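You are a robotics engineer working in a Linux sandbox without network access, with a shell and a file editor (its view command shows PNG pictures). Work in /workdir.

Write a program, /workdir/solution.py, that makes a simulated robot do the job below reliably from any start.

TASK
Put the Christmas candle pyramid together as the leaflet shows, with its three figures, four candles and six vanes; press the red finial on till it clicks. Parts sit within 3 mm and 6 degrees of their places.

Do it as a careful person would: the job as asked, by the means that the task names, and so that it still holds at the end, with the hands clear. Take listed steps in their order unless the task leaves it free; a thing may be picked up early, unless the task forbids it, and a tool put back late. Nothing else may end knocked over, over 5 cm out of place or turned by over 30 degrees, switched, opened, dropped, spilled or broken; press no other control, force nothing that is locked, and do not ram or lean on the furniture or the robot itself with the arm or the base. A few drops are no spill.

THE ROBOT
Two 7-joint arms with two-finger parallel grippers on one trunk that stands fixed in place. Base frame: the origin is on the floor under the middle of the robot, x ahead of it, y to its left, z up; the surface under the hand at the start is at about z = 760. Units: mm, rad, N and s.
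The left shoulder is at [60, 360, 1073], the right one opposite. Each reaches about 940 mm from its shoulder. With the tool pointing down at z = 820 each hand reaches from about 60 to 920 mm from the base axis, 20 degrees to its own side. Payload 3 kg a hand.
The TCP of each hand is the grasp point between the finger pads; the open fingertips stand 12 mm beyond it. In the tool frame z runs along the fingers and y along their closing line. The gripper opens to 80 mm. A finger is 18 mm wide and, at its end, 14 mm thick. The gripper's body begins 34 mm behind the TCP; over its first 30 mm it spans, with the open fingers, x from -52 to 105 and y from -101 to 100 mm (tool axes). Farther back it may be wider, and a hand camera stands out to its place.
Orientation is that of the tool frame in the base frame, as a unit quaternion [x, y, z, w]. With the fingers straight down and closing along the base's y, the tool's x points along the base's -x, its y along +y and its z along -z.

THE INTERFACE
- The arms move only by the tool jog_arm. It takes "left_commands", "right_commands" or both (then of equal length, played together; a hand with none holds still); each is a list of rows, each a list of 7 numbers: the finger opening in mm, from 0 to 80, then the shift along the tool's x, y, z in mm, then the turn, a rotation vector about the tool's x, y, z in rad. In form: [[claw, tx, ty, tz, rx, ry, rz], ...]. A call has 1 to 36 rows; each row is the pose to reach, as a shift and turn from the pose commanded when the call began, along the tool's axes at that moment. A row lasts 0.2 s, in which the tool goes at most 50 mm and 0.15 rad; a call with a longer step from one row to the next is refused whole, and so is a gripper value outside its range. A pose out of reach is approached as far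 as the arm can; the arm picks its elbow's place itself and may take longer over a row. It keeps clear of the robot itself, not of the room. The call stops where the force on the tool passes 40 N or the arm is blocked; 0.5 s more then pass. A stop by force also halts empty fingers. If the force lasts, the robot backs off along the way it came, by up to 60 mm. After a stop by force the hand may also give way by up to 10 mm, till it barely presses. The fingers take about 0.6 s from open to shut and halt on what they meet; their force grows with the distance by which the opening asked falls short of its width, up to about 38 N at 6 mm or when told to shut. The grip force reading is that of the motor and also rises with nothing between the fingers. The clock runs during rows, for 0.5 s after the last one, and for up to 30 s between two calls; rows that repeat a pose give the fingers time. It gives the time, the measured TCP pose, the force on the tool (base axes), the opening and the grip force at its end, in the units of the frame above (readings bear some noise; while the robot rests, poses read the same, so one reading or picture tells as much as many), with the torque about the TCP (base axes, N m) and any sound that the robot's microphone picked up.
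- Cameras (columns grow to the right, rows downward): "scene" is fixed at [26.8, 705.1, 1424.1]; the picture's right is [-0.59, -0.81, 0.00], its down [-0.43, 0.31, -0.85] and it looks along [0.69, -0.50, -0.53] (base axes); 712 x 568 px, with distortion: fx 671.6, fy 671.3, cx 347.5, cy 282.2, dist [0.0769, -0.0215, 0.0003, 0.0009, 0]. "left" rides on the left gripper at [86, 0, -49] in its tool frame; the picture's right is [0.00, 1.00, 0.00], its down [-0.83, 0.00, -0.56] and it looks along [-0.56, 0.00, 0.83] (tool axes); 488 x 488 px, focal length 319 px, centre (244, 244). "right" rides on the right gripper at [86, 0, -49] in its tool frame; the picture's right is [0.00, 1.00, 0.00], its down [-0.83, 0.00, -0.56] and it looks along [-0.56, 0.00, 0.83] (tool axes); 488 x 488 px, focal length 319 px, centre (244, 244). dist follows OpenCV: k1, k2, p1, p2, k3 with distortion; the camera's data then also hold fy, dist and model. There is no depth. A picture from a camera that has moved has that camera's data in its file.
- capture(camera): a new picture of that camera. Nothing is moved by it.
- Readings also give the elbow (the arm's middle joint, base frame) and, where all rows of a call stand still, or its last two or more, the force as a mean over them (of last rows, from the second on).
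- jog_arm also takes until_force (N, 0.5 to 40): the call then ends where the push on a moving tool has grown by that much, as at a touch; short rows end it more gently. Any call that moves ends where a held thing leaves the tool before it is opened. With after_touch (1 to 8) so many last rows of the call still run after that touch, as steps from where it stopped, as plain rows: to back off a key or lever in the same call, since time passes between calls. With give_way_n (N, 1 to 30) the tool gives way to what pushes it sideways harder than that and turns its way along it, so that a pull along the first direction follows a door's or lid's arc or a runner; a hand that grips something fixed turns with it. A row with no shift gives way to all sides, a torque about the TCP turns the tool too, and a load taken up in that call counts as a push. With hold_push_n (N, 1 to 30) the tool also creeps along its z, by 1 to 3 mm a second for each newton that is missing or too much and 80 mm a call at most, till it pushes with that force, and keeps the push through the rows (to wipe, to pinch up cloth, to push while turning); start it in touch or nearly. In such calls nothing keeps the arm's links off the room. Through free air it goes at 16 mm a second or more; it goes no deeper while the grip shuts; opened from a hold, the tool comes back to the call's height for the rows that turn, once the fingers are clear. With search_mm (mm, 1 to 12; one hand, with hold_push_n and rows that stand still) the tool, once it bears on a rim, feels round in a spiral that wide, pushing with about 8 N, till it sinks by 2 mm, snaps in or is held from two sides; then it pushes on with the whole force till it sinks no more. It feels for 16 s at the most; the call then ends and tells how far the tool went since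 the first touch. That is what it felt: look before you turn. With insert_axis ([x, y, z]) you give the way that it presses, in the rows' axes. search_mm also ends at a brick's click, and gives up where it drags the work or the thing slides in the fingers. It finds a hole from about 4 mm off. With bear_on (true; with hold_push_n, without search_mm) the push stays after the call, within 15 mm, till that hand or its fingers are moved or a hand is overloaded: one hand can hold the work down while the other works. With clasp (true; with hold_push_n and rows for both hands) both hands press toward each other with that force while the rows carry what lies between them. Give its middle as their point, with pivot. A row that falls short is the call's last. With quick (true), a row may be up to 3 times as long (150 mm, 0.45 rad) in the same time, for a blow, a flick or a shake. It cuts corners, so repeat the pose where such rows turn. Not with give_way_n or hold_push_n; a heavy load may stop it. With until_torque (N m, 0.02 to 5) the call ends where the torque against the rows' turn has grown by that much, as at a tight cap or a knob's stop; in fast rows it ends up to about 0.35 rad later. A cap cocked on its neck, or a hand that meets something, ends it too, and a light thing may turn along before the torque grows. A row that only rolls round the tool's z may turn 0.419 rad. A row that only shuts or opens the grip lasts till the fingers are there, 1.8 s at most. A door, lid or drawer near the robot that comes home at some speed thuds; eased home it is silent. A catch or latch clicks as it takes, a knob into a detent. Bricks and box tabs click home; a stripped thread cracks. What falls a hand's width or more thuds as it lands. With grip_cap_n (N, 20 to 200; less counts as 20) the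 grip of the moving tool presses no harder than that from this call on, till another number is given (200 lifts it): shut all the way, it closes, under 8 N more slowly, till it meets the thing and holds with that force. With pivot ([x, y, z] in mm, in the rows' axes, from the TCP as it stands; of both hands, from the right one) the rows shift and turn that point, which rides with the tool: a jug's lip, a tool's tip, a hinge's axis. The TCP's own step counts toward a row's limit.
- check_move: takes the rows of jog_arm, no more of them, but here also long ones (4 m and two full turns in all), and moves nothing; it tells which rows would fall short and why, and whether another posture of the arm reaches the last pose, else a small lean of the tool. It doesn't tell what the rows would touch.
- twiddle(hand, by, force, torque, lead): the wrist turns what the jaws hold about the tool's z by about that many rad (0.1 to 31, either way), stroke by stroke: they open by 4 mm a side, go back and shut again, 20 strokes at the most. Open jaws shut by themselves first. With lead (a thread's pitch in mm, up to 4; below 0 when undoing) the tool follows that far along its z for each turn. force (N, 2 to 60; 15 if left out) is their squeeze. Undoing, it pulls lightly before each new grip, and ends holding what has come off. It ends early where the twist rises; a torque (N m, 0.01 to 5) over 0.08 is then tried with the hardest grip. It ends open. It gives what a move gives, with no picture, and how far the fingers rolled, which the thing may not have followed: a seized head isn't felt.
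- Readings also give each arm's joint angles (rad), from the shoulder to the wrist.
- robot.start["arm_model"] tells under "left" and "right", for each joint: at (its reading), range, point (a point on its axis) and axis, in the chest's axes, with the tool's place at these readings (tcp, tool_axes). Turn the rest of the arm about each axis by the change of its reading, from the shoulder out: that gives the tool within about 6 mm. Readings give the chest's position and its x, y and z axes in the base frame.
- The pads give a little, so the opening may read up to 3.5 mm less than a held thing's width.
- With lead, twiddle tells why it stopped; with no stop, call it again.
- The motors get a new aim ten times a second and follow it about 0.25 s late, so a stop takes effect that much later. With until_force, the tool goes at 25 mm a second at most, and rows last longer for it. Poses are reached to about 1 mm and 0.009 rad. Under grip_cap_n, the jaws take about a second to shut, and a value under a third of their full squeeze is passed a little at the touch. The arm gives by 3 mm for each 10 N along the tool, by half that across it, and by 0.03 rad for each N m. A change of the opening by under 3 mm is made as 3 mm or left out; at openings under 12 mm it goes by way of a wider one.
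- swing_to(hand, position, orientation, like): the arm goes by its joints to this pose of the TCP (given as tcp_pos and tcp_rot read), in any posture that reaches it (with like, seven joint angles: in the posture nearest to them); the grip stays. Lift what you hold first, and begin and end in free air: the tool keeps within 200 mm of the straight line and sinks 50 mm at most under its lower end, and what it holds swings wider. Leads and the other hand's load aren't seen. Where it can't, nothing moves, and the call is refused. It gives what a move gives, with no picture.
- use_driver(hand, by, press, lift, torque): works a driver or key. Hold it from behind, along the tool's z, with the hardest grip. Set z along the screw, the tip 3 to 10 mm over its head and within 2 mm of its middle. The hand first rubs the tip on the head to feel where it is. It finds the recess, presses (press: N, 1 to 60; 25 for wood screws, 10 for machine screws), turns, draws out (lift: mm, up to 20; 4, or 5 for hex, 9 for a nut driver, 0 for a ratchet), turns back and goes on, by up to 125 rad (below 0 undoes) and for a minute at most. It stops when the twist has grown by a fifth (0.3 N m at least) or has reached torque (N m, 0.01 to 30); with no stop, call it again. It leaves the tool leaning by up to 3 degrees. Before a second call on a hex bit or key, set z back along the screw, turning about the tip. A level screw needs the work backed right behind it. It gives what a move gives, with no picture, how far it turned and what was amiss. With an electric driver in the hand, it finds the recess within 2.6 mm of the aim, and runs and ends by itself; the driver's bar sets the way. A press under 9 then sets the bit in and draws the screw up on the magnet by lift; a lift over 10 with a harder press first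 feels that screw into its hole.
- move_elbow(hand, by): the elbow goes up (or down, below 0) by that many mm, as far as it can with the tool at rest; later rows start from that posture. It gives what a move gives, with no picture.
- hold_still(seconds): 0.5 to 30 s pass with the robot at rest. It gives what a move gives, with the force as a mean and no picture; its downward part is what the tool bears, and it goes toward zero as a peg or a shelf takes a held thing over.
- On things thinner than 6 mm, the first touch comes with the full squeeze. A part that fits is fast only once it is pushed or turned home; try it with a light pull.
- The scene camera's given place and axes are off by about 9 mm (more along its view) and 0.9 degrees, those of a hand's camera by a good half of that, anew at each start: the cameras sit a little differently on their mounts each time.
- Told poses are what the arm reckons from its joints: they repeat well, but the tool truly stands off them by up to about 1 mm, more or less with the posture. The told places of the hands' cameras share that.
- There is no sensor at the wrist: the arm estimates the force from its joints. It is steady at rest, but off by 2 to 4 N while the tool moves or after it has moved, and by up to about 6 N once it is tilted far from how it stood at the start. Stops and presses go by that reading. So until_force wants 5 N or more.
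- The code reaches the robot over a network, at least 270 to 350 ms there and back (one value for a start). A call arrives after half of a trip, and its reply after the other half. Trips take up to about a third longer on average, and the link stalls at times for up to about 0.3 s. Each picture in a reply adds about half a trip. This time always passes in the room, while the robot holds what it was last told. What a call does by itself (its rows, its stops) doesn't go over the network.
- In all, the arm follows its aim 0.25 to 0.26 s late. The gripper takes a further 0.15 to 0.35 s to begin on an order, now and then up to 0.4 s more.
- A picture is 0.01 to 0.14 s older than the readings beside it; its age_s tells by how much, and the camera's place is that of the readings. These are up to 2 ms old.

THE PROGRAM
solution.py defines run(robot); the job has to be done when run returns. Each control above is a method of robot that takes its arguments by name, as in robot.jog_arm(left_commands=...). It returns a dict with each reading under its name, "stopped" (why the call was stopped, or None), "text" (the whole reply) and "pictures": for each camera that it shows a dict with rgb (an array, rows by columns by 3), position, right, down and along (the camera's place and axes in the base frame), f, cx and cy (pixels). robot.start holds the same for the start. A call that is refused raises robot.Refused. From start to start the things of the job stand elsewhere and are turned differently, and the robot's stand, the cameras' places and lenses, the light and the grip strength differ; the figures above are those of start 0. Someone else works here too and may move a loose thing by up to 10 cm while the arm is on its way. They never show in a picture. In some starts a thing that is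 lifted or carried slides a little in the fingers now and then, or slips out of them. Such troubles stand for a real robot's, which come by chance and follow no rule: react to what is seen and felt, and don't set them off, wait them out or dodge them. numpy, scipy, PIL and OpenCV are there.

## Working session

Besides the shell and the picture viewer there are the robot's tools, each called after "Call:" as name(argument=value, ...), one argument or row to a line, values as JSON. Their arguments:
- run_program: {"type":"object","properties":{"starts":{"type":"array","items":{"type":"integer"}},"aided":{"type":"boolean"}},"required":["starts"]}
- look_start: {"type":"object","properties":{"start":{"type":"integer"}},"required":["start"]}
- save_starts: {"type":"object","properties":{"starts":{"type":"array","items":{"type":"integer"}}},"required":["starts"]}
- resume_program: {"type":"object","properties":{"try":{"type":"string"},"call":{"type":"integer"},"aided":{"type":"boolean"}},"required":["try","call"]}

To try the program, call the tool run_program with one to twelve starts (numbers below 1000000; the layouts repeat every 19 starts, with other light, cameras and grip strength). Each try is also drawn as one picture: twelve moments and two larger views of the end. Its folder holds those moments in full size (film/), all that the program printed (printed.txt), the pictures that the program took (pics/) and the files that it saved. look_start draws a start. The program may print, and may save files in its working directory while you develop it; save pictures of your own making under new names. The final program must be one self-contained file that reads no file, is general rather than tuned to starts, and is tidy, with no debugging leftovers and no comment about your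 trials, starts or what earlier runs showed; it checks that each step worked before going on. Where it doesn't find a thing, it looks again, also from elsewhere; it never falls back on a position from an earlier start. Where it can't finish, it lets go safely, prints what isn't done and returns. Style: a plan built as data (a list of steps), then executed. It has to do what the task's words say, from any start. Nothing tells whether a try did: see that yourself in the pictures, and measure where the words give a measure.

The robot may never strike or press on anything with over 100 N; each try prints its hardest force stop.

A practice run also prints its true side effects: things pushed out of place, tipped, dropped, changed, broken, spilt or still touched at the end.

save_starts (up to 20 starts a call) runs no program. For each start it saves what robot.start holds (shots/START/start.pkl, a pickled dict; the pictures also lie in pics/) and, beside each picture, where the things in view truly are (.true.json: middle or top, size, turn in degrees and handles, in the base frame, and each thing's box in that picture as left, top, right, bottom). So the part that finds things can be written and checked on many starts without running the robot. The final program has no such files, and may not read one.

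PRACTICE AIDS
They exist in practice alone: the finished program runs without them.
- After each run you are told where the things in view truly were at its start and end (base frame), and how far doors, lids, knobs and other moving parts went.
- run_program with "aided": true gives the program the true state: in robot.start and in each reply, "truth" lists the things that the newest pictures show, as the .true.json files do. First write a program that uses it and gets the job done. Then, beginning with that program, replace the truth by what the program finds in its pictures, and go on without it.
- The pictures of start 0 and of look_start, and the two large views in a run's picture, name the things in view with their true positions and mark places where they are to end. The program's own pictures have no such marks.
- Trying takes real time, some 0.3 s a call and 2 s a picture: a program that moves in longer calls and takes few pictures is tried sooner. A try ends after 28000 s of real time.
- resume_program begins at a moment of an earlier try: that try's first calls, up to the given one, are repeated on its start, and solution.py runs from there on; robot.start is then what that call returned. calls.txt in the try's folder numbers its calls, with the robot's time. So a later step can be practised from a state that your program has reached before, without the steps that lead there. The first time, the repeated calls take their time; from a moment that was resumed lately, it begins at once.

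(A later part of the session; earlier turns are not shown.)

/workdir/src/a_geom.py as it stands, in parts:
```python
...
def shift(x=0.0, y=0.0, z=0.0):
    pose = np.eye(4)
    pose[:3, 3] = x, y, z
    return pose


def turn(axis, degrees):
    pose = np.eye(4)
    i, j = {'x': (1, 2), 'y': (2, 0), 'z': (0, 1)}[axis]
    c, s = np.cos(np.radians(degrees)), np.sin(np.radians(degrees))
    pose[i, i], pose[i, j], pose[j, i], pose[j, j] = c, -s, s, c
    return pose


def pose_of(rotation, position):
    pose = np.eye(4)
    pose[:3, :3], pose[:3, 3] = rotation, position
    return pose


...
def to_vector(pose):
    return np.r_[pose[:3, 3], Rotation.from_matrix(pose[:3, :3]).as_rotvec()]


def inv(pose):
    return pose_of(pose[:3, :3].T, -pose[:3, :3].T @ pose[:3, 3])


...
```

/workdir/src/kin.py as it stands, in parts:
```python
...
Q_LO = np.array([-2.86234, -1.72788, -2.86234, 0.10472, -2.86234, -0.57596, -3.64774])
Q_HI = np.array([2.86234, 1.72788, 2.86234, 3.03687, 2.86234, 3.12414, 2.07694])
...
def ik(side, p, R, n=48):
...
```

```bash
cd /workdir; cat src/c_parts.py src/kin.py src/base0.py dv.py dv2.py
```

```text
# ---------------------------------------------------------------- the kit, each part upright in its own frame

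def plate(outline, low, high):
    """A flat piece of which only the upper rim shows well."""
    return Shape([], prism(outline, low, high).solids) + hole(outline, high)


def mirrored(half):
    return np.array([(x, -y) for x, y in half] + half[::-1], float)


CUPS = around(4, 93.5, 45, 19)
PILLAR_HOLES = around(2, 78, 0, 18)
RECESSES = around(3, 40, -90, 11)
HUB_SLOTS = around(6, 30, 0, 17)

BASE = (plate(circle(115, 96), 0, 18) + hole(circle(5.3), 0).copies(PILLAR_HOLES)
        + lathe([(16.1, 18), (16.1, 22), (7.3, 22), (6.3, 21), (6.3, 18)])
        + lathe([(16.9, -1), (16.9, 0), (10.5, 0), (10.5, 14), (8.6, 14), (7.4, 12.8), (7.4, 0)]).copies(CUPS))
TURNTABLE = (lathe([(60.1, 0), (60.1, 11)], 64) + hole(circle(13.45), 0).copies(RECESSES)
             + lathe([(11.5, 11), (11.5, 30), (7.4, 30), (6.4, 29), (6.4, 11)]) + hole(circle(6.4), 0, -1))
SPINDLE = lathe([(4.8, 0), (6, 1.2), (6, 172), (4, 172), (4, 207), (3, 208)], 24)
FOOT = lathe([(13, 0), (13, 8)], 24)
SPRUCE = FOOT + lathe([(14.1, 13), (9.7, 29), (12.1, 29), (7, 44), (9.1, 44), (0.7, 66)], 24)
PILLAR_HALF = [(3.8, 0), (5, 1.2), (5, 11), (10, 11), (10, 22), (6.6, 27), (7.8, 36), (7.8, 62), (7, 72)]
PILLAR = lathe(PILLAR_HALF + [(9, 76)] + [(radius, 152 - z) for radius, z in PILLAR_HALF[::-1]], 24)
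BEAM = prism(rectangle(188.5, 28, 12), 0, 12) + sum(
    (hole(circle(6.6), z, facing) + hole(circle(5.4), z, facing).copies(around(2, 78))
     for z, facing in ((12, 1), (0, -1))), Shape())
CANDLE = lathe([(7, 0), (7, 68), (2, 75)], 24)
HUB = (lathe([(42.1, 0), (42.1, 17)], 48) + lathe([(10, 17), (10, 26)]) + hole(circle(4.2), 26)
       + hole(circle(4.2), 0, -1) + hole(rectangle(12.4, 6.5), 0).copies(HUB_SLOTS))
BLADE = shift(0, 0, 11.6) @ turn('x', 30)
VANE = (box(-7.7, 10.8, -5.95, 5.95, 0, 18.1) + box(-5.85, 5.85, -2.9, 2.9, -14.7, 0)
        + prism(mirrored([(10.8, 5.5), (63.5, 18.4), (69.5, 18.15), (74.5, 14.4), (78.4, 9.5), (81.4, 3)]),
                -0.95, 0.95).at(BLADE))
FINIAL = lathe([(9.45, 0), (9.45, 20), (4.5, 28), (1, 36)], 24) + hole(circle(4), 0, -1)
SHOULDER = np.array([60.0, -360.0, 1073.0])
Q_LO = np.array([-2.86234, -1.72788, -2.86234, 0.10472, -2.86234, -0.57596, -3.64774])
Q_HI = np.array([2.86234, 1.72788, 2.86234, 3.03687, 2.86234, 3.12414, 2.07694])
MIRROR = np.array([1.0, -1.0, 1.0])
def _rz(a):
    c, s = np.cos(a), np.sin(a); return np.array([[c, -s, 0], [s, c, 0], [0, 0, 1.0]])
def _ry(a):
    c, s = np.cos(a), np.sin(a); return np.array([[c, 0, s], [0, 1.0, 0], [-s, 0, c]])
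def fk(side, q):
    R = _rz(q[0]) @ _ry(q[1]) @ _rz(q[2]); e = SHOULDER + R @ [82.5, 0, 316]
    R = R @ _ry(q[3]); w = e + R @ [-82.5, 0, 384]
    R = R @ _rz(q[4]) @ _ry(q[5]); p = w + R @ [-88, 0, 207]
    R = R @ _rz(q[6])
    if side == 'left':
        return p * MIRROR, R * np.outer(MIRROR, MIRROR), e * MIRROR, w * MIRROR
    return p, R, e, w
def ik(side, p, R, n=48):
    if side == 'left': p, R = p * MIRROR, R * np.outer(MIRROR, MIRROR)
    q7 = np.tile(np.linspace(Q_LO[6], Q_HI[6], n), 2); branch = np.repeat([1.0, -1.0], n)
    c, s = np.cos(q7)[:, None], np.sin(q7)[:, None]
    x6, y6, z6 = c * R[:, 0] - s * R[:, 1], s * R[:, 0] + c * R[:, 1], R[:, 2]
    w = p - 207 * z6 + 88 * x6 - SHOULDER
    L1, L2 = np.hypot(82.5, 316), np.hypot(82.5, 384)
    with np.errstate(invalid='ignore'):
        q4 = np.arccos(((w * w).sum(1) - L1 ** 2 - L2 ** 2) / (2 * L1 * L2)) + np.arctan2(82.5, 316) + np.arctan2(82.5, 384)
        wx = -82.5 + 82.5 * np.cos(q4) - 316 * np.sin(q4); wz = 384 + 82.5 * np.sin(q4) + 316 * np.cos(q4)
        a, b = w @ z6, -(w * x6).sum(1)
        q6 = np.arctan2(b, a) + branch * np.arccos(wz / np.hypot(a, b))
        z4 = np.cos(q6)[:, None] * z6 - np.sin(q6)[:, None] * x6
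        x4 = (w - wz[:, None] * z4) / wx[:, None]; y4 = np.cross(z4, x4)
        q5 = np.arctan2(-(y6 * x4).sum(1), (y6 * y4).sum(1))
        c, s = np.cos(q4)[:, None], np.sin(q4)[:, None]
        x3, z3 = c * x4 + s * z4, c * z4 - s * x4
        q2 = np.arccos(np.clip(z3[:, 2], -1, 1)); q1 = np.arctan2(z3[:, 1], z3[:, 0]); q3 = np.arctan2(y4[:, 2], -x3[:, 2])
        back = np.abs(q1) > np.pi / 2
        q2 = np.where(back, -q2, q2); q1 = np.where(back, q1 - np.pi * np.sign(q1), q1); q3 = np.where(back, q3 - np.pi * np.sign(q3), q3)
        q = np.stack([q1, q2, q3, q4, q5, q6, q7], 1)
        return q[((q >= Q_LO) & (q <= Q_HI)).all(1)]
import time, pickle
import numpy as np, cv2
from scipy.spatial.transform import Rotation as Rot
np.set_printoptions(precision=1, suppress=True, linewidth=160)
DOWN = np.diag([-1.0, 1.0, -1.0])
CAM_AT = np.array([86.0, 0, -49.0])
CAM_ALONG = np.array([-0.5617, 0, 0.8274])
def Rz(a): return Rot.from_euler('z', a, degrees=True).as_matrix()
def Ry(a): return Rot.from_euler('y', a, degrees=True).as_matrix()
def Rx(a): return Rot.from_euler('x', a, degrees=True).as_matrix()
class Arm:
    def __init__(s, robot, side):
        s.r, s.side = robot, side
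        s.note(robot.start); s.grip = 80.0
    def note(s, rep):
        s.rep = rep
        s.p = np.array(rep[s.side + '_tcp_pos'], float)
        s.R = Rot.from_quat(rep[s.side + '_tcp_rot']).as_matrix()
    def rows(s, p, R, grip, step=45, ang=0.14):
        d = s.R.T @ (np.asarray(p, float) - s.p)
        w = Rot.from_matrix(s.R.T @ R).as_rotvec()
        n = int(max(1, np.ceil(np.linalg.norm(d) / step), np.ceil(np.linalg.norm(w) / ang)))
        return [[grip, *(d * k / n), *(w * k / n)] for k in range(1, n + 1)]
    def go(s, p, R=None, grip=None, step=45, **kw):
        R = s.R if R is None else R
        if grip is not None: s.grip = grip
        while True:
            rows = s.rows(p, R, s.grip, step)
            t = time.time()
            rep = s.r.jog_arm(**{s.side + '_commands': [[float(v) for v in r] for r in rows[:36]]}, **kw)
            s.note(rep)
            if rep['stopped'] or np.linalg.norm(s.p - p) > 4: print(s.side, 'go', np.array(p), '->', s.p, 'rot err %.1f' % np.degrees(Rot.from_matrix(s.R.T @ R).magnitude()), rep['stopped'], 'F', rep[s.side + '_force'], list(rep.get('pictures', {})), 'dt %.1f' % (time.time() - t))
            if len(rows) <= 36 or rep['stopped']: return rep
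    def look(s, target, dist, pitch=0, yaw=0):
        R = Rz(yaw) @ Ry(-pitch) @ DOWN
        cam = np.asarray(target, float) - dist * (R @ CAM_ALONG)
        return s.go(cam - R @ CAM_AT, R)
import json, cv2, numpy as np
np.set_printoptions(precision=1, suppress=True, linewidth=160)
def load(f):
    c=json.load(open(f[:-4]+'.json'))
    for k in ('position','right','down','along'): c[k]=np.array(c[k])
    c['bgr']=cv2.imread(f); c['rgb']=c['bgr'][...,::-1].copy(); return c
def ray(c,u,v):
    if 'dist' in c:
        K=np.array([[c['f'],0,c['cx']],[0,c['fy'],c['cy']],[0,0,1]])
        x,y=cv2.undistortPoints(np.array([[[u,v]]],float),K,np.array(c['dist']))[0,0]
    else: x,y=(u-c['cx'])/c['f'],(v-c['cy'])/c['f']
    d=c['along']+x*c['right']+y*c['down']; return d/np.linalg.norm(d)
def onz(c,u,v,z):
    d=ray(c,u,v); return c['position']+d*(z-c['position'][2])/d[2]
def tri(obs):
    A=np.zeros((3,3));b=np.zeros(3)
    for c,u,v in obs:
        d=ray(c,u,v);M=np.eye(3)-np.outer(d,d);A+=M;b+=M@c['position']
    return np.linalg.solve(A,b)
import pickle
from scipy.spatial.transform import Rotation as Rot
def load0(f):
    c=load(f); x=pickle.load(open('/workdir/tmp/ba0.pkl','rb'))['left' if 'left' in f else 'right']
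    R=Rot.from_matrix(np.stack([c['right'],c['down'],c['along']],1)).as_matrix()
    c['position']=c['position']+R@x[:3]; R=R@Rot.from_rotvec(x[3:6]/1000).as_matrix()
    c['right'],c['down'],c['along']=R.T; c['cx']=243.5+x[7]; c['cy']=243.5+x[8]; c['f']+=x[6]; return c
def ortho(c,o,ex,ey,u0,u1,v0,v1,s=6,grid=10):
    """picture re-projected on the plane o+u*ex+v*ey (v upward), s px per mm, with a grid"""
    u=np.arange(u0,u1,1/s); v=np.arange(v1,v0,-1/s); U,V=np.meshgrid(u,v)
    P=np.array(o,float)+U[...,None]*np.array(ex,float)+V[...,None]*np.array(ey,float)-c['position']
    z=P@c['along']; im=cv2.remap(c['bgr'],(c['cx']+c['f']*(P@c['right'])/z).astype('f4'),(c['cy']+c['f']*(P@c['down'])/z).astype('f4'),cv2.INTER_CUBIC)
    im=(255*(im/255.)**0.75).astype('u1'); o2=im.copy()
    for a in np.arange(np.ceil(u0/grid)*grid,u1,grid):
        x=int(round((a-u0)*s)); cv2.line(o2,(x,0),(x,im.shape[0]),(255,255,0),1); cv2.putText(im,'%d'%a,(x+1,11),0,0.4,(0,255,255),1)
    for a in np.arange(np.ceil(v0/grid)*grid,v1,grid):
        y=int(round((v1-a)*s)); cv2.line(o2,(0,y),(im.shape[1],y),(255,255,0),1); cv2.putText(im,'%d'%a,(0,y-2),0,0.4,(0,255,255),1)
    return cv2.addWeighted(im,0.7,o2,0.3,0)
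def hcat(ims,out):
    h=max(i.shape[0] for i in ims); M=np.hstack([np.pad(i,((0,h-i.shape[0]),(0,4),(0,0))) for i in ims])
    if out: cv2.imwrite(out,M)
    return M
def vcat(ims,out):
    w=max(i.shape[1] for i in ims); M=np.vstack([np.pad(i,((0,4),(0,w-i.shape[1]),(0,0))) for i in ims])
    if out: cv2.imwrite(out,M)
    return M
from eng import *
import json, glob, pickle
from dv import hcat, vcat
np.set_printoptions(precision=2, suppress=True, linewidth=170)
NOM=pose_of(np.array([[0,1,0],[-0.8274,0,-0.5617],[-0.5617,0,0.8274]]).T,[86,0,-49]); NOM[:3,:3]=Rotation.from_matrix(NOM[:3,:3]).as_matrix()
def pic(f,mount,spread=(0.4,0.03)):
    c=json.load(open(f[:-4]+'.json')); c['rgb']=cv2.imread(f)[...,::-1]
    cam=pose_of(Rotation.from_matrix(np.array([c['right'],c['down'],c['along']]).T).as_matrix(),c['position'])
    p=Picture(c,[Guess(cam@inv(NOM),spread),mount]); p.raw=c['rgb']; p.name=f.split('/')[-1][:5]; return p
def mount0(side,spread=None):
    x=pickle.load(open('/workdir/tmp/ba0.pkl','rb'))[side]
    return Guess(NOM@from_vector(np.r_[x[:3],x[3:6]/1000+np.array([x[8],-x[7],0])/319]),spread)
def draw(p,items,size=400,pad=12,col=(0,255,0),full=False):
    pts=[visible_edges(p,s,c,900)[1] for s,c in items]; P=np.vstack(pts)
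    if full or not len(P): lo=np.zeros(2); w=p.size.max()
    else: w=(P.max(0)-P.min(0)).max()+2*pad; lo=(P.max(0)+P.min(0))/2-w/2
    s=size/w; im=cv2.warpAffine(np.ascontiguousarray(getattr(p,'raw',p.rgb.astype('u1'))[...,::-1]),np.array([[s,0,-lo[0]*s],[0,s,-lo[1]*s]]),(size,size),flags=cv2.INTER_CUBIC)
    im=(255*(im/255.)**0.8).astype('u1')
    for q in (P-lo)*s: cv2.circle(im,tuple(int(round(v*8)) for v in q),7 if s>2.5 else 3,col,-1,cv2.LINE_AA,3)
    cv2.putText(im,getattr(p,'name',''),(3,14),0,0.5,(0,255,255),1); return im
def grid(ims,cols,out='/workdir/tmp/a.png'):
    return vcat([hcat(ims[i:i+cols],None) for i in range(0,len(ims),cols)],out)
def pp(T): return '%s yaw %.1f tilt %.1f'%(T[:3,3],yaw_of(T),tilt_of(T))
def fit_params(make,P,free,sight,iters=4,reach=1.5,sig=1.0):
    """joint fit of shape parameters P[free] and free guesses. sight: (picture, chain)"""
    for it in range(iters):
        S=make(P); ss=[(p,S,c) for p,c in sight]; sh,ct=fit(ss,(reach,reach))
        G=list({g:0 for p,c in sight for g in p.chain+c if g.spread is not None}); cols={g:6*k for k,g in enumerate(G)}
        D=[(make({**P,k:P[k]+1e-3}).edges[:,:6]-S.edges[:,:6])/1e-3 for k in free]; Js=[];O=[];C=[]
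        a,b=S.edges[:,:3],S.edges[:,3:6]
        for p,c in sight:
            X,px,n=visible_edges(p,S,c,600)
            if not len(X): continue
            t=np.clip(((X[:,None]-a)*(b-a)).sum(2)/np.maximum(((b-a)**2).sum(1),1e-9),0,1); w=np.linalg.norm(a+t[...,None]*(b-a)-X[:,None],axis=2).argmin(1); t=t[np.arange(len(X)),w][:,None]
            T=chained(c); J2=np.stack([((p.project(apply(T,X+1e-3*((1-t)*d[w,:3]+t*d[w,3:])))-px)*n).sum(1)/1e-3 for d in D],1)
            o,cl=edge_offsets(p,px,n,reach); Js.append(np.c_[rates(p,c,X,n,cols),J2]);O.append(o);C.append(cl)
        J,O,C=map(np.concatenate,(Js,O,C)); st=np.r_[np.concatenate([g.spread for g in G])**-2.,np.full(len(free),sig**-2)]
        x0=np.r_[np.concatenate([to_vector(inv(g.prior)@g.pose) for g in G]),np.zeros(len(free))]; m=O
        for wd in (reach,reach/2,reach/3,reach/3):
            w=2*C/(1+(m/wd)**2)**2; H=J.T@(J*w[:,None])+np.diag(st); x=np.linalg.solve(H,J.T@(w*O)-st*x0); m=O-J@x
        for g,k in cols.items(): g.pose=g.pose@from_vector(x[k:k+6])
        for k,d in zip(free,x[6*len(G):]): P[k]+=d
    sd=np.sqrt(np.diag(np.linalg.inv(H)))[6*len(G):]
    print(' '.join('%s=%.2f(%.2f)'%(k,P[k],s) for k,s in zip(free,sd)),'| shares',sh); return make(P)
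def calib(run,side,by,n=4):
    m=Guess(NOM,(6,.6)); P=[pic(f,m) for f in sorted(glob.glob(f'runs/{run}/pics/*_{side}.png'))]
    fing=box(-11,11,39,62,-40,13)+box(-11,11,-62,-39,-40,13)
    for p in P: p.covers=[(fing,p.chain[:1])]
    B=Guess(shift(770,by,760)@turn('z',-90),(.3,.3,.05,.01,.01,.2))
    sh=fit([(p,BASE,[B]) for p in P[:n+1]],(14,14,12,10,8,8,6,4,3,2,1.5,1.5))[0]; print(run,side,sh,to_vector(inv(NOM)@m.pose)*[1,1,1,1e3,1e3,1e3]); m.trust(None)
    return P
def orth(p,T,u0,u1,v0,v1,s=6,grid=10):
    from dv import ortho
    C=p.pose; c=dict(position=C[:3,3],right=C[:3,0],down=C[:3,1],along=C[:3,2],cx=243.5,cy=243.5,f=p.focal,bgr=np.ascontiguousarray(p.raw[...,::-1]))
    return ortho(c,T[:3,3],T[:3,0],T[:3,1],u0,u1,v0,v1,s,grid)
```

View /workdir/start0/pics/000_scene.png

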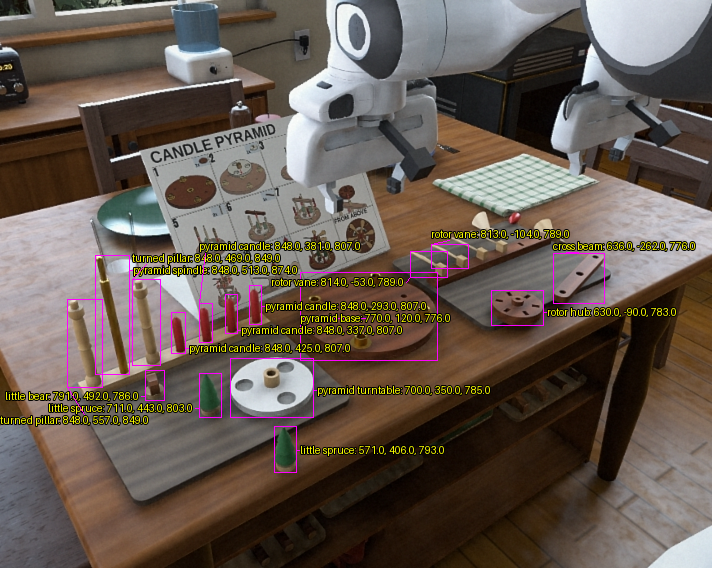

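```bash
cd /workdir; cat tools_montage.py; cat m2.py; ls runs/009_start6/pics | head -60; ls runs/006_start0/pics; cat shots/0/pics/000_scene.true.json | head -c 2500
```

```text
import sys, cv2, numpy as np
def montage(files, cols, out, scale=1.0, labels=None):
    ims=[cv2.imread(f) if isinstance(f,str) else f for f in files]
    ims=[cv2.resize(i,None,fx=scale,fy=scale,interpolation=cv2.INTER_AREA if scale<1 else cv2.INTER_CUBIC) for i in ims]
    h=max(i.shape[0] for i in ims); w=max(i.shape[1] for i in ims)
    rows=(len(ims)+cols-1)//cols
    M=np.zeros((rows*h,cols*w,3),np.uint8)
    for k,i in enumerate(ims):
        i=i.copy()
        if labels: cv2.putText(i,str(labels[k]),(5,20),cv2.FONT_HERSHEY_SIMPLEX,0.6,(0,255,255),2)
        M[(k//cols)*h:(k//cols)*h+i.shape[0],(k%cols)*w:(k%cols)*w+i.shape[1]]=i
    cv2.imwrite(out,M)
if __name__=='__main__':
    out=sys.argv[1]; cols=int(sys.argv[2]); sc=float(sys.argv[3])
    montage(sys.argv[4:],cols,out,sc,[f.split('/')[-1][:-4] for f in sys.argv[4:]])
from dv2 import *
m=pickle.load(open('tmp/m0.pkl','rb')); ml,mr=Guess(m[0],(1,.1)),Guess(m[1],(1,.1))
Lp={int(f[-12:-9]):pic(f,ml) for f in sorted(glob.glob('runs/007_start0/pics/*_left.png'))}
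Rp={int(f[-13:-10]):pic(f,mr) for f in sorted(glob.glob('runs/007_start0/pics/*_right.png'))}
def pad(P):
    o=rectangle(2*P['pw'],2*(P['z1']-P['z0']),P['r'])[:14]+[0,P['z0']]; o=np.vstack([o,[-P['pw'],P['z0']],[P['pw'],P['z0']]])
    s=prism(o,-P['y1'],-P['y0'])
    s.edges=s.edges[np.minimum(s.edges[:,2],s.edges[:,5])<-3]
    s=s+hole(o[[15,0]],-P['y2']).at(shift(0.01))+hole(o[[13,14]],-P['y2']).at(shift(-0.01))
    s.edges[-4:-2,6:12]=[1,0,0,1,0,0]; s.edges[-2:,6:12]=[-1,0,0,-1,0,0]; s.edges=s.edges[list(range(len(s.edges)-4))+[-4,-2]]
    return s.at(turn('x',90))
P=dict(pw=8.7,z0=-5.2,z1=11.8,r=3.5,y0=0,y1=9,y2=14)
s=[]
def fingers(g): return [Guess(turn('z',a)@shift(0,g/2,0),(1e-3,.1,1e-3,1e-3,1e-3,1e-3)) for a in (0,180)]
F=fingers(80)
for p in list(Lp.values())[::3]+list(Rp.values())[::3]: s+=[(p,[p.chain[0],f]) for f in F]
for n,g in zip((45,48,52,55,59),(80,60,40,20,12)):
    p=pic(f'runs/008_start0/pics/{n:03d}_left.png',ml); s+=[(p,[p.chain[0],f]) for f in fingers(g)]
fit([(p,pad(P),c) for p,c in s],(5,4,3,2)); S=fit_params(pad,P,[k for k in P if k!='y0'],s)
for g,m0 in zip((ml,mr),m): print(to_vector(inv(m0)@g.pose)*[1,1,1,1e3,1e3,1e3])
ims=[draw(s[0][0],[(S,s[0][1])]),draw(s[21][0],[(S,s[21][1])])]
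ml.pose,mr.pose=m; ml.trust(None); mr.trust(None)
fing=box(-11,11,39,62,-40,13)+box(-11,11,-62,-39,-40,13)
for p in list(Lp.values())+list(Rp.values()): p.covers=[(fing,p.chain[:1])]
def blade(P):
    xs=[P['bl']/2,P['x1'],P['x2'],P['x3'],P['x4'],P['x5']]; ws=[P['w0'],P['w1'],P['w2'],P['w3'],P['w4'],P['w5']]
    return np.array([(x,-w) for x,w in zip(xs,ws)]+[(x,w) for x,w in zip(xs,ws)][::-1])
def vane(P):
    return (box(-P['bl']/2,P['bl']/2,-P['bw']/2,P['bw']/2,0,P['bh'])+box(P['tx']-P['tl']/2,P['tx']+P['tl']/2,-P['tw']/2,P['tw']/2,-P['th'],0)
      +prism(blade(P),-P['bt']/2,P['bt']/2).at(shift(0,0,P['bz'])@turn('x',P['an'])))
P=dict(tx=0,bl=18.4,bw=12,bh=19,tl=12,tw=6,th=14,bt=2,bz=12.3,an=30,w0=5.4,x1=62,w1=18.4,x2=68,w2=18.2,x3=73,w3=14.8,x4=77.2,w4=9.5,x5=80.1,w5=3)
def best(shape,pics,T,n=25,sp=(4,12)):
    rng=np.random.default_rng(0); out=[]
    for k in range(n):
        g=Guess(T@from_vector(rng.normal(size=6)*np.r_[[sp[0]]*3,[np.radians(sp[1])]*3]*(k>0)/2),(10,20)); 
        for p in pics: p.chain[0].spread=None
        out.append((fit([(p,shape,[g]) for p in pics],(12,12,8,8,6,4,3,2,1.5),150)[0].mean(),k,g))
    for p in pics: p.chain[0].trust((.4,.03))
    print('best',sorted([round(o[0],2) for o in out])[::-1][:6]); return max(out)[2]
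pa=[Rp[k] for k in (128,131,133,135,138,140)]; pb=[Rp[k] for k in (124,126,142,145,147,150)]
W=best(vane(P),pa,shift(846,-262,776)@turn('z',-22)@turn('y',-8)@turn('x',-90))
W2=best(vane(P),pb,shift(760,-338,766)@turn('z',-40)@turn('y',-8)@turn('x',-90),40,(10,20))
V=[Guess(shift(779.5-1.5*k,-51-51.3*k,785)@turn('z',-1.7)@turn('y',2.5),(2,2,1,1,1,2)) for k in range(4)]
rack=box(-14,14,-290,30,-15,0).at(shift(778,-52,785)@turn('z',-2))
for k in (109,112,114,116,119,128,131): Rp[k].covers+=[(rack,[Guess(np.eye(4))])]+[(vane(P),[v]) for v in V]
s=[(Rp[k],[v]) for k in (109,112,114,116,119,128) for v in V]+[(p,[W]) for p in pa]+[(p,[W2]) for p in pb]
S=fit_params(vane,P,[k for k in P if k not in('x1','x2','x3','w4','w5')],s,6,1.5)
for v in [V[0],W,W2]: print(pp(v.pose),v.pose[2,:3],apply(v.pose,S._prepare().corners)[:,2].min())
ims+=[draw(Rp[138],[(S,[W])]),draw(Rp[142],[(S,[W2])])]
def fin(P): return lathe([(P['r0'],0),(P['r1'],P['z1']),(P['r2'],P['z2']),(P['r3'],P['z3'])],24)
P=dict(r0=10,r1=11,z1=20,r2=4.5,z2=28,r3=.8,z3=36); pf=[Rp[k] for k in (124,128,135,138,140,142,147)]
G=best(fin(P),pf,shift(864,-352,781)@turn('z',105)@turn('y',90)); S=fit_params(fin,P,[k for k in P if k!='z2'],[(p,[G]) for p in pf],6,2); print(pp(G.pose)); ims.append(draw(Rp[138],[(S,[G])]))
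def spruce(P): return lathe([(P['b'],0),(P['b'],P['bh'])],24)+lathe([(2.5,P['bh']),(2.5,P['z0'])],8)+lathe([(P['r0'],P['z0']),(P['r1'],P['z1']),(P['r2'],P['z1']),(P['r3'],P['z3']),(P['r4'],P['z3']),(P['r5'],66)],24)
P=dict(b=13,bh=8,z0=13,r0=13.7,z1=31,r1=10,r2=11.5,z3=46,r3=7,r4=8.5,r5=1); G=Guess(shift(571,406,760),(1,1,.05,.01,.01,1)); G2=Guess(shift(711,443,770),(1,1,.05,.01,.01,1))
s=[(Lp[k],[G]) for k in (50,52,55)]+[(Lp[k],[G2]) for k in (43,45,47,50)]; S=fit_params(spruce,P,list(P),s,6,2); ims.append(draw(Lp[52],[(S,[G])]))
def cand(P): return lathe([(P['r'],0),(P['r'],P['z1']),(P['r2'],P['z2'])],24)
P=dict(r=7,z1=68,r2=1.7,z2=75); rack=box(833,863,270,580,770,784); C=[Guess(shift(848,293+44*k,770),(1,1,.05,1,1,1)) for k in range(4)]
for p in Lp.values(): p.covers+=[(rack,[Guess(np.eye(4))])]
S=fit_params(cand,P,list(P),[(Lp[k],[c]) for k in (59,62,67,69) for c in C],4,2); print([pp(c.pose) for c in C])
def pil(P):
    h=[(P['p'],11),(10,11),(10,P['z1']),(P['r1'],P['z2']),(P['r2'],P['z3']),(P['r2'],P['z4']),(P['r3'],P['z5'])]
    return lathe([(P['p'],0)]+h+[(P['rm'],76)]+[(r,152-z) for r,z in h[::-1]]+[(P['p'],150.8),(3.8,152)],24)
P=dict(p=5,z1=21,r1=6.7,z2=26,r2=7.7,z3=38,z4=60,r3=7,z5=72,rm=9); C=[Guess(shift(848,469+88*k,773),(1,1,.5,1,1,1)) for k in range(2)]
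S=fit_params(pil,P,list(P),[(Lp[k],[c]) for k in (59,62,67,69,71,74) for c in C],5,2); print([pp(c.pose) for c in C]); ims.append(draw(Lp[71],[(S,[c]) for c in C]))
def spi(P): return lathe([(P['r'],0),(P['r'],P['z1']),(P['r2'],P['z1']),(P['r2'],P['z2']-1),(P['r2']-1,P['z2'])],24)
P=dict(r=6,z1=172,r2=4,z2=208); G=Guess(shift(848,513,770),(1,1,.05,1,1,1)); S=fit_params(spi,P,list(P),[(Lp[k],[G]) for k in (67,69,71,74)],5,2); print(pp(G.pose)); ims.append(draw(Lp[74],[(S,[G])]))
grid(ims,4)
000_left.json
000_left.png
000_right.json
000_right.png
000_scene.json
000_scene.png
003_left.json
003_left.png
006_left.json
006_left.png
009_left.json
009_left.png
011_left.json
011_left.png
014_left.json
014_left.png
016_left.json
016_left.png
018_left.json
018_left.png
021_left.json
021_left.png
026_right.json
026_right.png
028_right.json
028_right.png
031_right.json
031_right.png
033_right.json
033_right.png
036_right.json
036_right.png
038_right.json
038_right.png
040_right.json
040_right.png
043_right.json
043_right.png
000_left.json
000_left.png
000_right.json
000_right.png
000_scene.json
000_scene.png
008_left.json
008_left.png
010_left.json
010_left.png
013_left.json
013_left.png
015_left.json
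015_left.png
017_left.json
017_left.png
020_left.json
020_left.png
022_left.json
022_left.png
024_left.json
024_left.png
027_left.json
027_left.png
029_left.json
029_left.png
031_left.json
031_left.png
034_left.json
034_left.png
{"time_s": 0.0, "things": [{"name": "pyramid base", "centre": [770.0, 120.0, 776.0], "size": [230.0, 230.0, 33.0], "yaw": -90.0, "tilt": 0, "foot_top_z": [760.0, 793.0], "box": [300, 272, 437, 360]}, {"name": "pyramid turntable", "centre": [700.0, 350.0, 785.0], "size": [120.0, 120.0, 30.0], "yaw": -90.0, "tilt": 0, "foot_top_z": [770.0, 800.0], "box": [230, 358, 313, 417]}, {"name": "pyramid spindle", "centre": [848.0, 513.0, 874.0], "size": [12.0, 12.0, 208.0], "yaw": -90.0, "tilt": 0, "foot_top_z": [770.0, 978.0], "box": [95, 255, 129, 374]}, {"name": "little bear", "centre": [791.0, 492.0, 786.0], "size": [34.0, 26.0, 33.0], "yaw": -11.0, "tilt": 0, "foot_top_z": [770.0, 803.0], "box": [145, 370, 164, 400]}, {"name": "little spruce", "centre": [571.0, 406.0, 793.0], "size": [27.0, 27.0, 66.0], "yaw": -41.0, "tilt": 0, "foot_top_z": [760.0, 826.0], "box": [274, 426, 296, 472]}, {"name": "little spruce", "centre": [711.0, 443.0, 803.0], "size": [27.0, 27.0, 66.0], "yaw": -23.0, "tilt": 0, "foot_top_z": [770.0, 836.0], "box": [199, 373, 221, 417]}, {"name": "turned pillar", "centre": [848.0, 557.0, 849.0], "size": [20.0, 20.0, 152.0], "yaw": -90.0, "tilt": 0, "foot_top_z": [773.0, 925.0], "box": [67, 299, 102, 387]}, {"name": "turned pillar", "centre": [848.0, 469.0, 849.0], "size": [20.0, 20.0, 152.0], "yaw": -90.0, "tilt": 0, "foot_top_z": [773.0, 925.0], "box": [132, 279, 160, 365]}, {"name": "cross beam", "centre": [636.0, -262.0, 776.0], "size": [188.0, 28.0, 12.0], "yaw": 107.0, "tilt": 0, "foot_top_z": [770.0, 782.0], "box": [553, 253, 604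, 303]}, {"name": "pyramid candle", "centre": [848.0, 425.0, 807.0], "size": [14.0, 14.0, 75.0], "yaw": -90.0, "tilt": 0, "foot_top_z": [770.0, 845.0], "box": [171, 312, 185, 353]}, {"name": "pyramid candle", "centre": [848.0, 381.0, 807.0], "size": [14.0, 14.0, 75.0], "yaw": -90.0, "tilt": 0, "foot_top_z": [770.0, 845.0], "box": [199, 303, 212, 342]}, {"name": "pyramid candle", "centre": [848.0, 337.0, 807.0], "size": [14.0, 14.0, 75.0], "yaw": -90.0, "tilt": 0, "foot_top_z": [770.0, 845.0], "box": [225, 294, 237, 333]}, {"name": "pyramid candle", "centre": [848.0, 293.0, 807.0], "size": [14.0, 14.0, 75.0], "yaw": -90.0, "tilt": 0, "foot_top_z": [770.0, 845.0], "box": [249, 285, 261, 324]}, {"name": "rotor hub", "centre": [630.0, -90.0, 783.0], "size": [84.0, 84.0, 26.0], "yaw": -82.0, "tilt": 0, "foot_top_z": [770.0, 796.0], "box": [491, 290, 543, 325]}, {"name": "rotor vane", "centre": [814.0, -53.0, 789.0], "s
```

```bash
cd /workdir; python tools_montage.py tmp/a.png 4 0.8 runs/009_start6/pics/0{03,06,14,16,18,21}_left.png runs/009_start6/pics/0{26,33,36,38,40,43}_right.png
```

```text
(no output)
```

View /workdir/tmp/a.png

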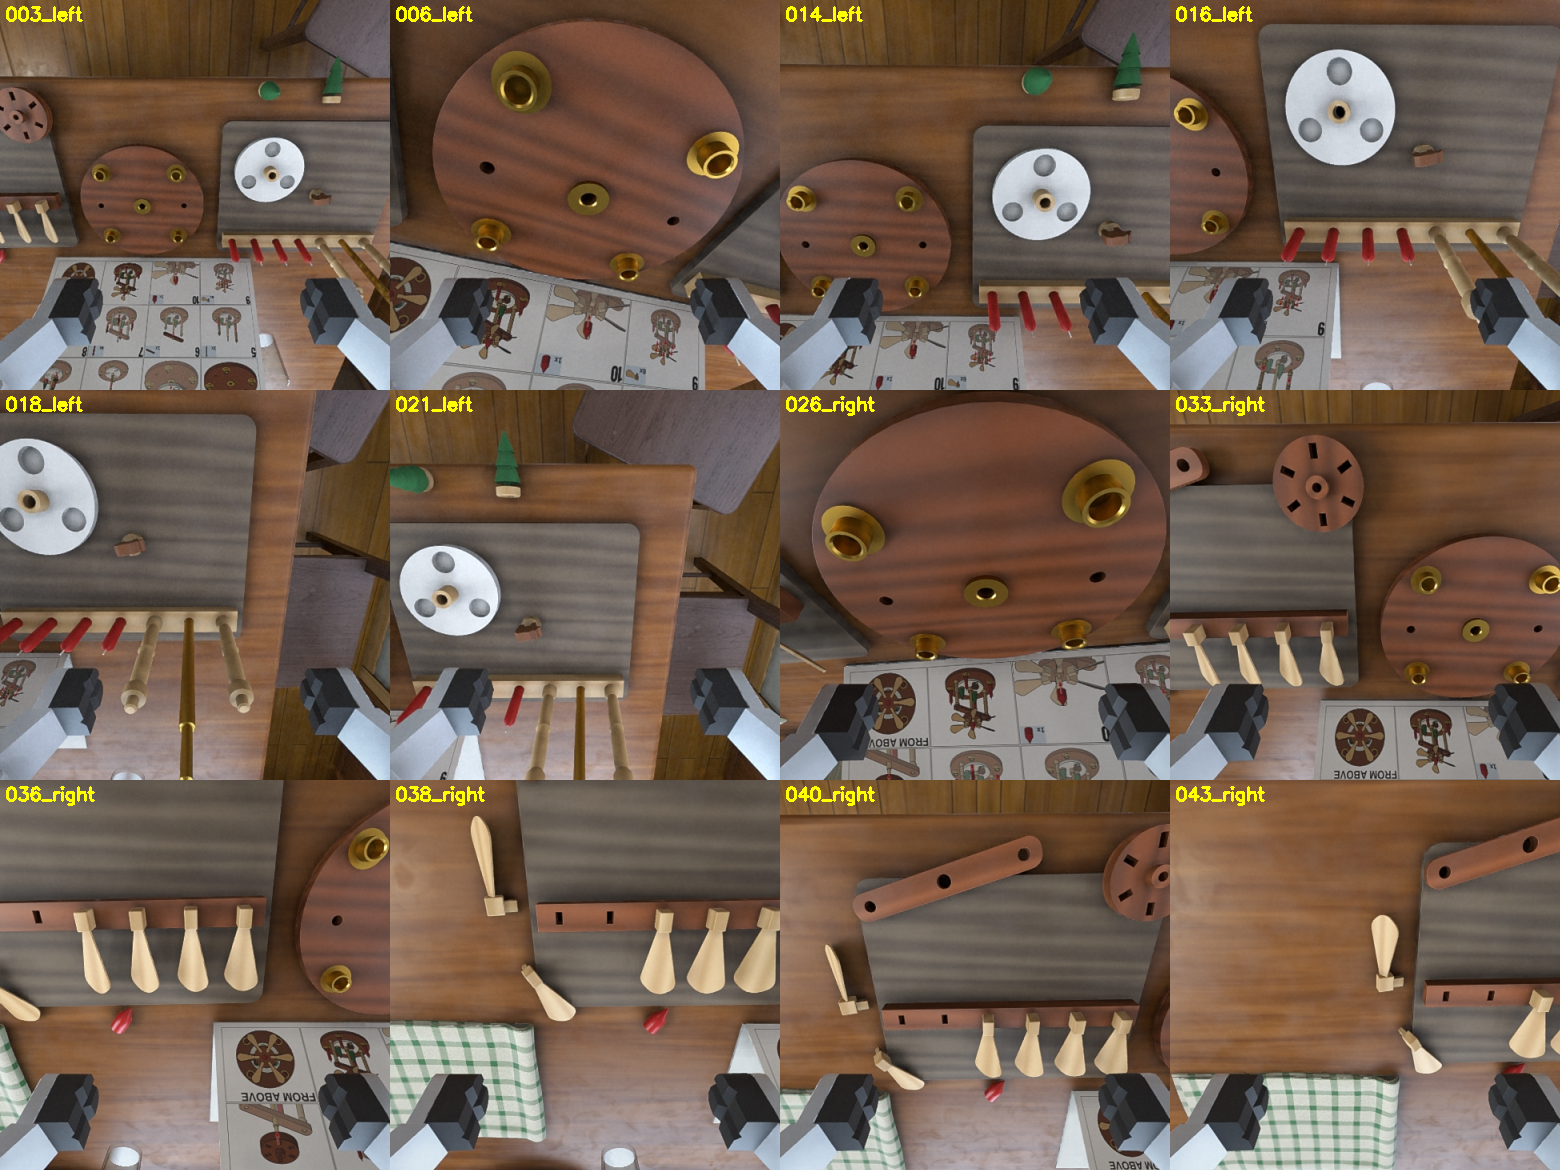

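```bash
cd /workdir
cat > src/e2.py <<'E'
import time
np.set_printoptions(precision=2, suppress=True, linewidth=170)
DOWN = turn('y', 180)
def P(rep, s): return pose_of(Rotation.from_quat(rep[s+'_tcp_rot']).as_matrix(), rep[s+'_tcp_pos'])
def best(side, T):
    Q = ik(side, T[:3,3], T[:3,:3], 200)
    m = np.minimum(Q-Q_LO, Q_HI-Q)
    return Q[np.argmin((1/(m+.1)).sum(1))]
def run(robot):
    st = {'rep': robot.start}
    def show(tag, side, rep, T=None, q=None):
        t0 = st['rep']['time']; st['rep'] = rep
        print(tag, side, 'dt %.1f' % (rep['time']-t0), 'q', np.array(rep[side+'_joint angles']), '' if q is None else 'like %s' % q,
              '' if T is None else 'err %s %s' % (P(rep, side)[:3,3]-T[:3,3], np.degrees(to_vector(inv(T)@P(rep, side))[3:])), 'F', rep[side+'_force'], rep['stopped'])
    def swing(side, T):
        q = best(side, T)
        try: rep = robot.swing_to(hand=side, position=T[:3,3].tolist(), orientation=Rotation.from_matrix(T[:3,:3]).as_quat().tolist(), like=q.tolist())
        except robot.Refused as e: print('refused', e, q); return
        show('swing', side, rep, T, q); return rep
    def jog(side, T, grip=80, step=40):
        v = to_vector(inv(P(st['rep'], side)) @ T); n = int(max(1, np.ceil(np.linalg.norm(v[:3])/step), np.ceil(np.linalg.norm(v[3:])/.13)))
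        rep = robot.jog_arm(**{side+'_commands': [[grip]+(v*k/n).tolist() for k in range(1, n+1)]}); show('jog', side, rep, T); return rep
    H = shift(650, 120, 1000) @ turn('x', 90) @ turn('z', 150)
    rep = swing('left', H); print(rep['text'])
    for d in ((0,-30,0),(0,0,-30),(0,0,0),(.3,0,0),(.3,0,0),(0,.3,0),(0,0,.3),(0,0,-.3),(-1,0,0),(0,0,0)):
        H = shift(*d) @ H; jog('left', H)
    T = shift(650, -60, 975) @ turn('z', 90) @ DOWN @ turn('y', 0)
    swing('right', shift(0, -60, 30) @ T); jog('right', T, 12)
    jog('left', H, 10)
    for y in (0, 20, 30, 40, 50, 58):
        T[1, 3] = y; rep = jog('right', T, 12)
        if rep['stopped']: print(rep['text']); break
    robot.capture(camera='scene'); robot.capture(camera='left'); robot.capture(camera='right')
    print(robot.check_move(right_commands=[[12, 0, 0, 0, 0, 0, 0], [12, -50, 0, 0, 0, 0, 0]])['text'])
    T[1, 3] = -120; jog('right', T, 12)
    T = shift(650, -20, 970) @ turn('x', -90) @ turn('z', 120)
    swing('right', T)
    for y in (30, 50, 58, 63):
        T[1, 3] = y; rep = jog('right', T, 19)
        if rep['stopped']: print(rep['text']); break
    robot.capture(camera='scene'); robot.capture(camera='left'); robot.capture(camera='right')
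    T[1, 3] = -50; jog('right', T, 19)
    swing('right', shift(600, -250, 1000) @ DOWN)
    swing('left', shift(770, 120, 1050) @ turn('z', -20) @ turn('y', -25) @ turn('z', 180) @ DOWN)
    jog('left', shift(0, 0, -80) @ P(st['rep'], 'left'))
    swing('left', shift(600, 250, 1050) @ DOWN)
E
cat src/a_geom.py src/kin.py src/e2.py > solution.py
```

```text
(no output)
```

Call:
run_program(
  starts=[0],
)

```text
start 0: the program ran to its end; ended at 58 s after 38 calls; force stops 0; side effects: none; picture: runs/010_start0/film.png
truly, at the start (base frame, mm): pyramid base middle [770.0, 120.0, 776.0], turned -90.0 degrees; pyramid turntable middle [700.0, 350.0, 785.0], turned -90.0 degrees; pyramid spindle middle [848.0, 513.0, 874.0], turned -90.0 degrees; little bear middle [791.0, 492.0, 786.0], turned -11.0 degrees; little spruce middle [571.0, 406.0, 793.0], turned -41.0 degrees; little spruce middle [711.0, 443.0, 803.0], turned -23.0 degrees; turned pillar middle [848.0, 557.0, 849.0], turned -90.0 degrees; turned pillar middle [848.0, 469.0, 849.0], turned -90.0 degrees; cross beam middle [636.0, -262.0, 776.0], turned 107.0 degrees; pyramid candle middle [848.0, 425.0, 807.0], turned -90.0 degrees; pyramid candle middle [848.0, 381.0, 807.0], turned -90.0 degrees; pyramid candle middle [848.0, 337.0, 807.0], turned -90.0 degrees; pyramid candle middle [848.0, 293.0, 807.0], turned -90.0 degrees; rotor hub middle [630.0, -90.0, 783.0], turned -82.0 degrees; rotor vane middle [814.0, -53.0, 789.0], turned -2.0 degrees; rotor vane middle [813.0, -104.0, 789.0], turned -2.0 degrees
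truly, at the end (base frame, mm): pyramid base middle [770.0, 120.0, 776.0], turned -90.0 degrees; pyramid turntable middle [700.0, 350.0, 785.0], turned -90.0 degrees; pyramid spindle middle [848.0, 513.0, 874.0], turned -90.0 degrees; little bear middle [791.0, 492.0, 786.0], turned -11.0 degrees; little spruce middle [571.0, 406.0, 793.0], turned -41.0 degrees; little spruce middle [711.0, 443.0, 803.0], turned -23.0 degrees; turned pillar middle [848.0, 557.0, 849.0], turned -90.0 degrees; turned pillar middle [848.0, 469.0, 849.0], turned -90.0 degrees; cross beam middle [636.0, -262.0, 776.0], turned 107.0 degrees; pyramid candle middle [848.0, 425.0, 807.0], turned -90.0 degrees; pyramid candle middle [848.0, 381.0, 807.0], turned -90.0 degrees; pyramid candle middle [848.0, 337.0, 807.0], turned -90.0 degrees; pyramid candle middle [848.0, 293.0, 807.0], turned -90.0 degrees; rotor hub middle [630.0, -90.0, 783.0], turned -82.0 degrees; rotor vane middle [814.0, -53.0, 789.0], turned -2.0 degrees; rotor vane middle [813.0, -104.0, 789.0], turned -2.0 degrees
0.67  0.61  1.92  1.42  1.23 -0.39]  err [ 0.2  0.1 -0.5] [-0. -0.  0.] F [-1.8, 2.6, 1.0] None
jog right dt 2.0 q [ 0.45  0.53  0.12  1.57 -0.07  1.04 -0.99]  err [ 0.   0.5 -0.8] [-0.16 -0.16 -0.  ] F [2.3, -0.4, -2.6] None
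jog right dt 1.2 q [ 0.47  0.56  0.13  1.52 -0.08  1.06 -0.95]  err [-0.5  0.6  0.2] [ 0.16  0.   -0.  ] F [3.3, 0.5, 0.1] None
jog right dt 1.8 q [ 0.48  0.58  0.13  1.48 -0.08  1.07 -0.94]  err [ 0.3  1.2 -0.2] [ 0.16  0.   -0.  ] F [3.3, -0.5, 0.2] None
jog right dt 1.1 q [ 0.49  0.61  0.13  1.45 -0.08  1.1  -0.93]  err [-0.1 -0.2 -0.2] [-0.41  0.08 -0.  ] F [2.6, 0.4, -0.9] None
jog right dt 1.1 q [ 0.51  0.62  0.13  1.43 -0.09  1.09 -0.92]  err [-0.8 -0.8 -0.2] [ 0.41  0.08 -0.  ] F [1.0, 1.0, -2.0] None
jog right dt 1.0 q [ 0.51  0.64  0.14  1.39 -0.09  1.11 -0.91]  err [ 0.9 -0.3  0.3] [-0.   -0.32 -0.  ] F [1.6, 0.3, -0.8] None
every row is in reach
jog right dt 3.8 q [ 0.29  0.36  0.1   1.83 -0.04  0.96 -1.16]  err [-0.1  1.1  1.2] [-0.32  0.   -0.16] F [1.2, 0.9, -0.8] None
swing right dt 3.4 q [ 0.27  0.6  -0.03  1.86  1.77  1.43 -1.95] like [ 0.29  0.6  -0.06  1.86  1.78  1.44 -1.95] err [ 0.1 -0.9 -0.6] [0.25 0.05 0.02] F [0.4, 3.0, -1.9] None
jog right dt 1.3 q [ 0.31  0.64  0.02  1.8   1.82  1.36 -1.95]  err [-0.5  0.6  0.6] [-0.21 -0.12 -0.27] F [0.0, 2.4, -3.3] None
jog right dt 1.2 q [ 0.34  0.65  0.03  1.77  1.83  1.32 -1.94]  err [ 0.3  0.3 -0.5] [-0.05  0.25  0.02] F [-0.3, 2.9, -2.7] None
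jog right dt 1.0 q [ 0.34  0.66  0.04  1.76  1.84  1.31 -1.93]  err [-0.2 -0.1  0.2] [-0.25 -0.05  0.38] F [-0.1, 0.9, -2.2] None
jog right dt 1.1 q [ 0.35  0.66  0.04  1.76  1.85  1.29 -1.94]  err [ 0.2 -0.2 -0.1] [ 0.4  -0.05 -0.02] F [0.6, 2.3, -2.4] None
jog right dt 3.0 q [ 0.23  0.59 -0.05  1.89  1.74  1.48 -1.97]  err [ 0.1  0.6 -0.1] [ 0.01 -0.18 -0.27] F [-0.2, 4.9, -3.3] None
swing right dt 3.9 q [0.19 0.09 0.01 2.15 0.   0.91 0.2 ] like [ 0.13  0.09  0.07  2.15 -0.01  0.9   0.21] err [-0.1 -0.1  0. ] [-0.11  0.11 -0.11] F [2.4, 0.8, 1.1] None
swing left dt 4.3 q [-0.33  0.58  0.78  1.63 -0.59  0.69 -2.82] like [-0.34  0.59  0.8   1.63 -0.61  0.7  -2.81] err [0.4 0.2 0.2] [-0.06  0.    0.05] F [-0.7, 0.6, -0.1] None
jog left dt 1.8 q [-0.27  0.67  0.69  1.68 -0.69  0.56 -2.75]  err [-0.9 -0.3  0.2] [ 0.01 -0.24 -0.25] F [-0.2, 0.3, -0.4] None
swing left dt 5.0 q [-0.09  0.03  0.29  2.09 -0.01  1.02  0.21] like [-0.03  0.03  0.23  2.09 -0.01  1.02  0.21] err [-0.1  0.2 -0.2] [ 0.23  0.11 -0.11] F [-0.3, -0.1, 0.5] None
```

```bash
cd /workdir; head -32 runs/010_start0/printed.txt | cut -c1-200; ls runs/010_start0/pics/*.png | tail -6; python tools_montage.py tmp/a.png 3 0.75 $(ls runs/010_start0/pics/*.png | tail -6)
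```

```text
swing left dt 2.8 q [-0.46  0.59  0.61  1.94  1.41  1.28 -0.34] like [-0.47  0.6   0.62  1.94  1.4   1.28 -0.34] err [ 0.1 -0.5 -0.1] [ 0.18 -0.04 -0.08] F [-1.6, 1.3, 1.0] None
time: 2.8
left_tcp_pos: [650.1, 119.5, 999.9]
left_tcp_rot: [0.184, -0.682, 0.684, 0.183]
left_force: [-1.6, 1.3, 1.0]
left_moment: [0.13, -0.07, -0.07]
left_grip_width: 79.9
left_grasp_force: 0.0
left_joint angles: [-0.464, 0.593, 0.607, 1.943, 1.407, 1.285, -0.34]
left_elbow: [288.9, 421.9, 1296.8]
right_tcp_pos: [600.5, -188.8, 1029.8]
right_tcp_rot: [0.0, 1.0, 0.0, 0.0]
right_force: [1.0, 0.3, 1.3]
right_moment: [-0.01, 0.08, -0.13]
right_grip_width: 79.9
right_grasp_force: 0.1
right_joint angles: [0.227, 0.098, 0.082, 2.056, -0.009, 0.988, 0.314]
right_elbow: [168.2, -328.1, 1379.0]
chest position: [-0.1, -0.0, 1072.9]
chest axes: [[1.0, 0.0, 0.0], [0.0, 1.0, 0.0], [0.0, 0.0, 1.0]]
jog left dt 1.2 q [-0.42  0.61  0.63  1.93  1.44  1.24 -0.35]  err [0.  0.3 0.1] [-0. -0.  0.] F [-2.2, 1.6, -0.1] None
jog left dt 1.0 q [-0.41  0.67  0.61  1.92  1.42  1.23 -0.39]  err [-0.7 -0.1 -0.1] [0.06 0.1  0.1 ] F [-1.6, 0.8, 0.7] None
jog left dt 1.1 q [-0.41  0.67  0.61  1.91  1.42  1.23 -0.39]  err [ 0.2  0.2 -0.1] [-0. -0.  0.] F [-0.4, 1.5, -1.0] None
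jog left dt 1.0 q [-0.41  0.67  0.61  1.91  1.42  1.23 -0.39]  err [ 0.   0.3 -0.1] [-0. -0.  0.] F [-0.7, 1.6, -1.1] None
jog left dt 1.1 q [-0.41  0.67  0.61  1.91  1.42  1.23 -0.39]  err [ 0.6 -0.1  0. ] [-0. -0.  0.] F [-1.5, 1.6, -0.5] None
jog left dt 1.0 q [-0.41  0.67  0.61  1.91  1.42  1.23 -0.39]  err [-0.3  0.1  0. ] [-0. -0.  0.] F [-1.6, 0.7, -0.8] None
jog left dt 1.1 q [-0.41  0.67  0.61  1.91  1.42  1.23 -0.39]  err [-0.3  0.  -0.4] [-0. -0.  0.] F [-1.5, 0.5, -0.7] None
jog left dt 1.0 q [-0.41  0.67  0.61  1.91  1.42  1.23 -0.39]  err [-0.3  0.1 -0.1] [-0. -0.  0.] F [-1.4, 0.6, -0.7] None
jog left dt 1.0 q [-0.41  0.67  0.61  1.91  1.42  1.23 -0.39]  err [ 0.7  0.1 -0.1] [-0. -0.  0.] F [-1.5, 0.7, -0.8] None
jog left dt 1.1 q [-0.41  0.67  0.61  1.92  1.42  1.23 -0.39]  err [-0.3 -0.8  0.8] [-0.   -0.   -0.16] F [-1.1, 1.8, 0.2] None
swing right dt 3.0 q [ 0.32  0.33  0.07  1.8  -0.03  1.01 -1.17] like [ 0.35  0.33  0.04  1.8  -0.02  1.01 -1.17] err [-0.3  0.2  0.4] [-0.16  0.   -0.32] F [3.7, -0.9, -0.6] None
jog right dt 2.0 q [ 0.38  0.43  0.1   1.72 -0.05  0.98 -1.06]  err [ 0.9 -1.9  0.8] [0.24 0.08 0.49] F [2.1, 1.4, -1.6] None
runs/010_start0/pics/026_scene.png
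runs/010_start0/pics/027_left.png
runs/010_start0/pics/028_right.png
runs/010_start0/pics/037_scene.png
runs/010_start0/pics/038_left.png
runs/010_start0/pics/039_right.png
```

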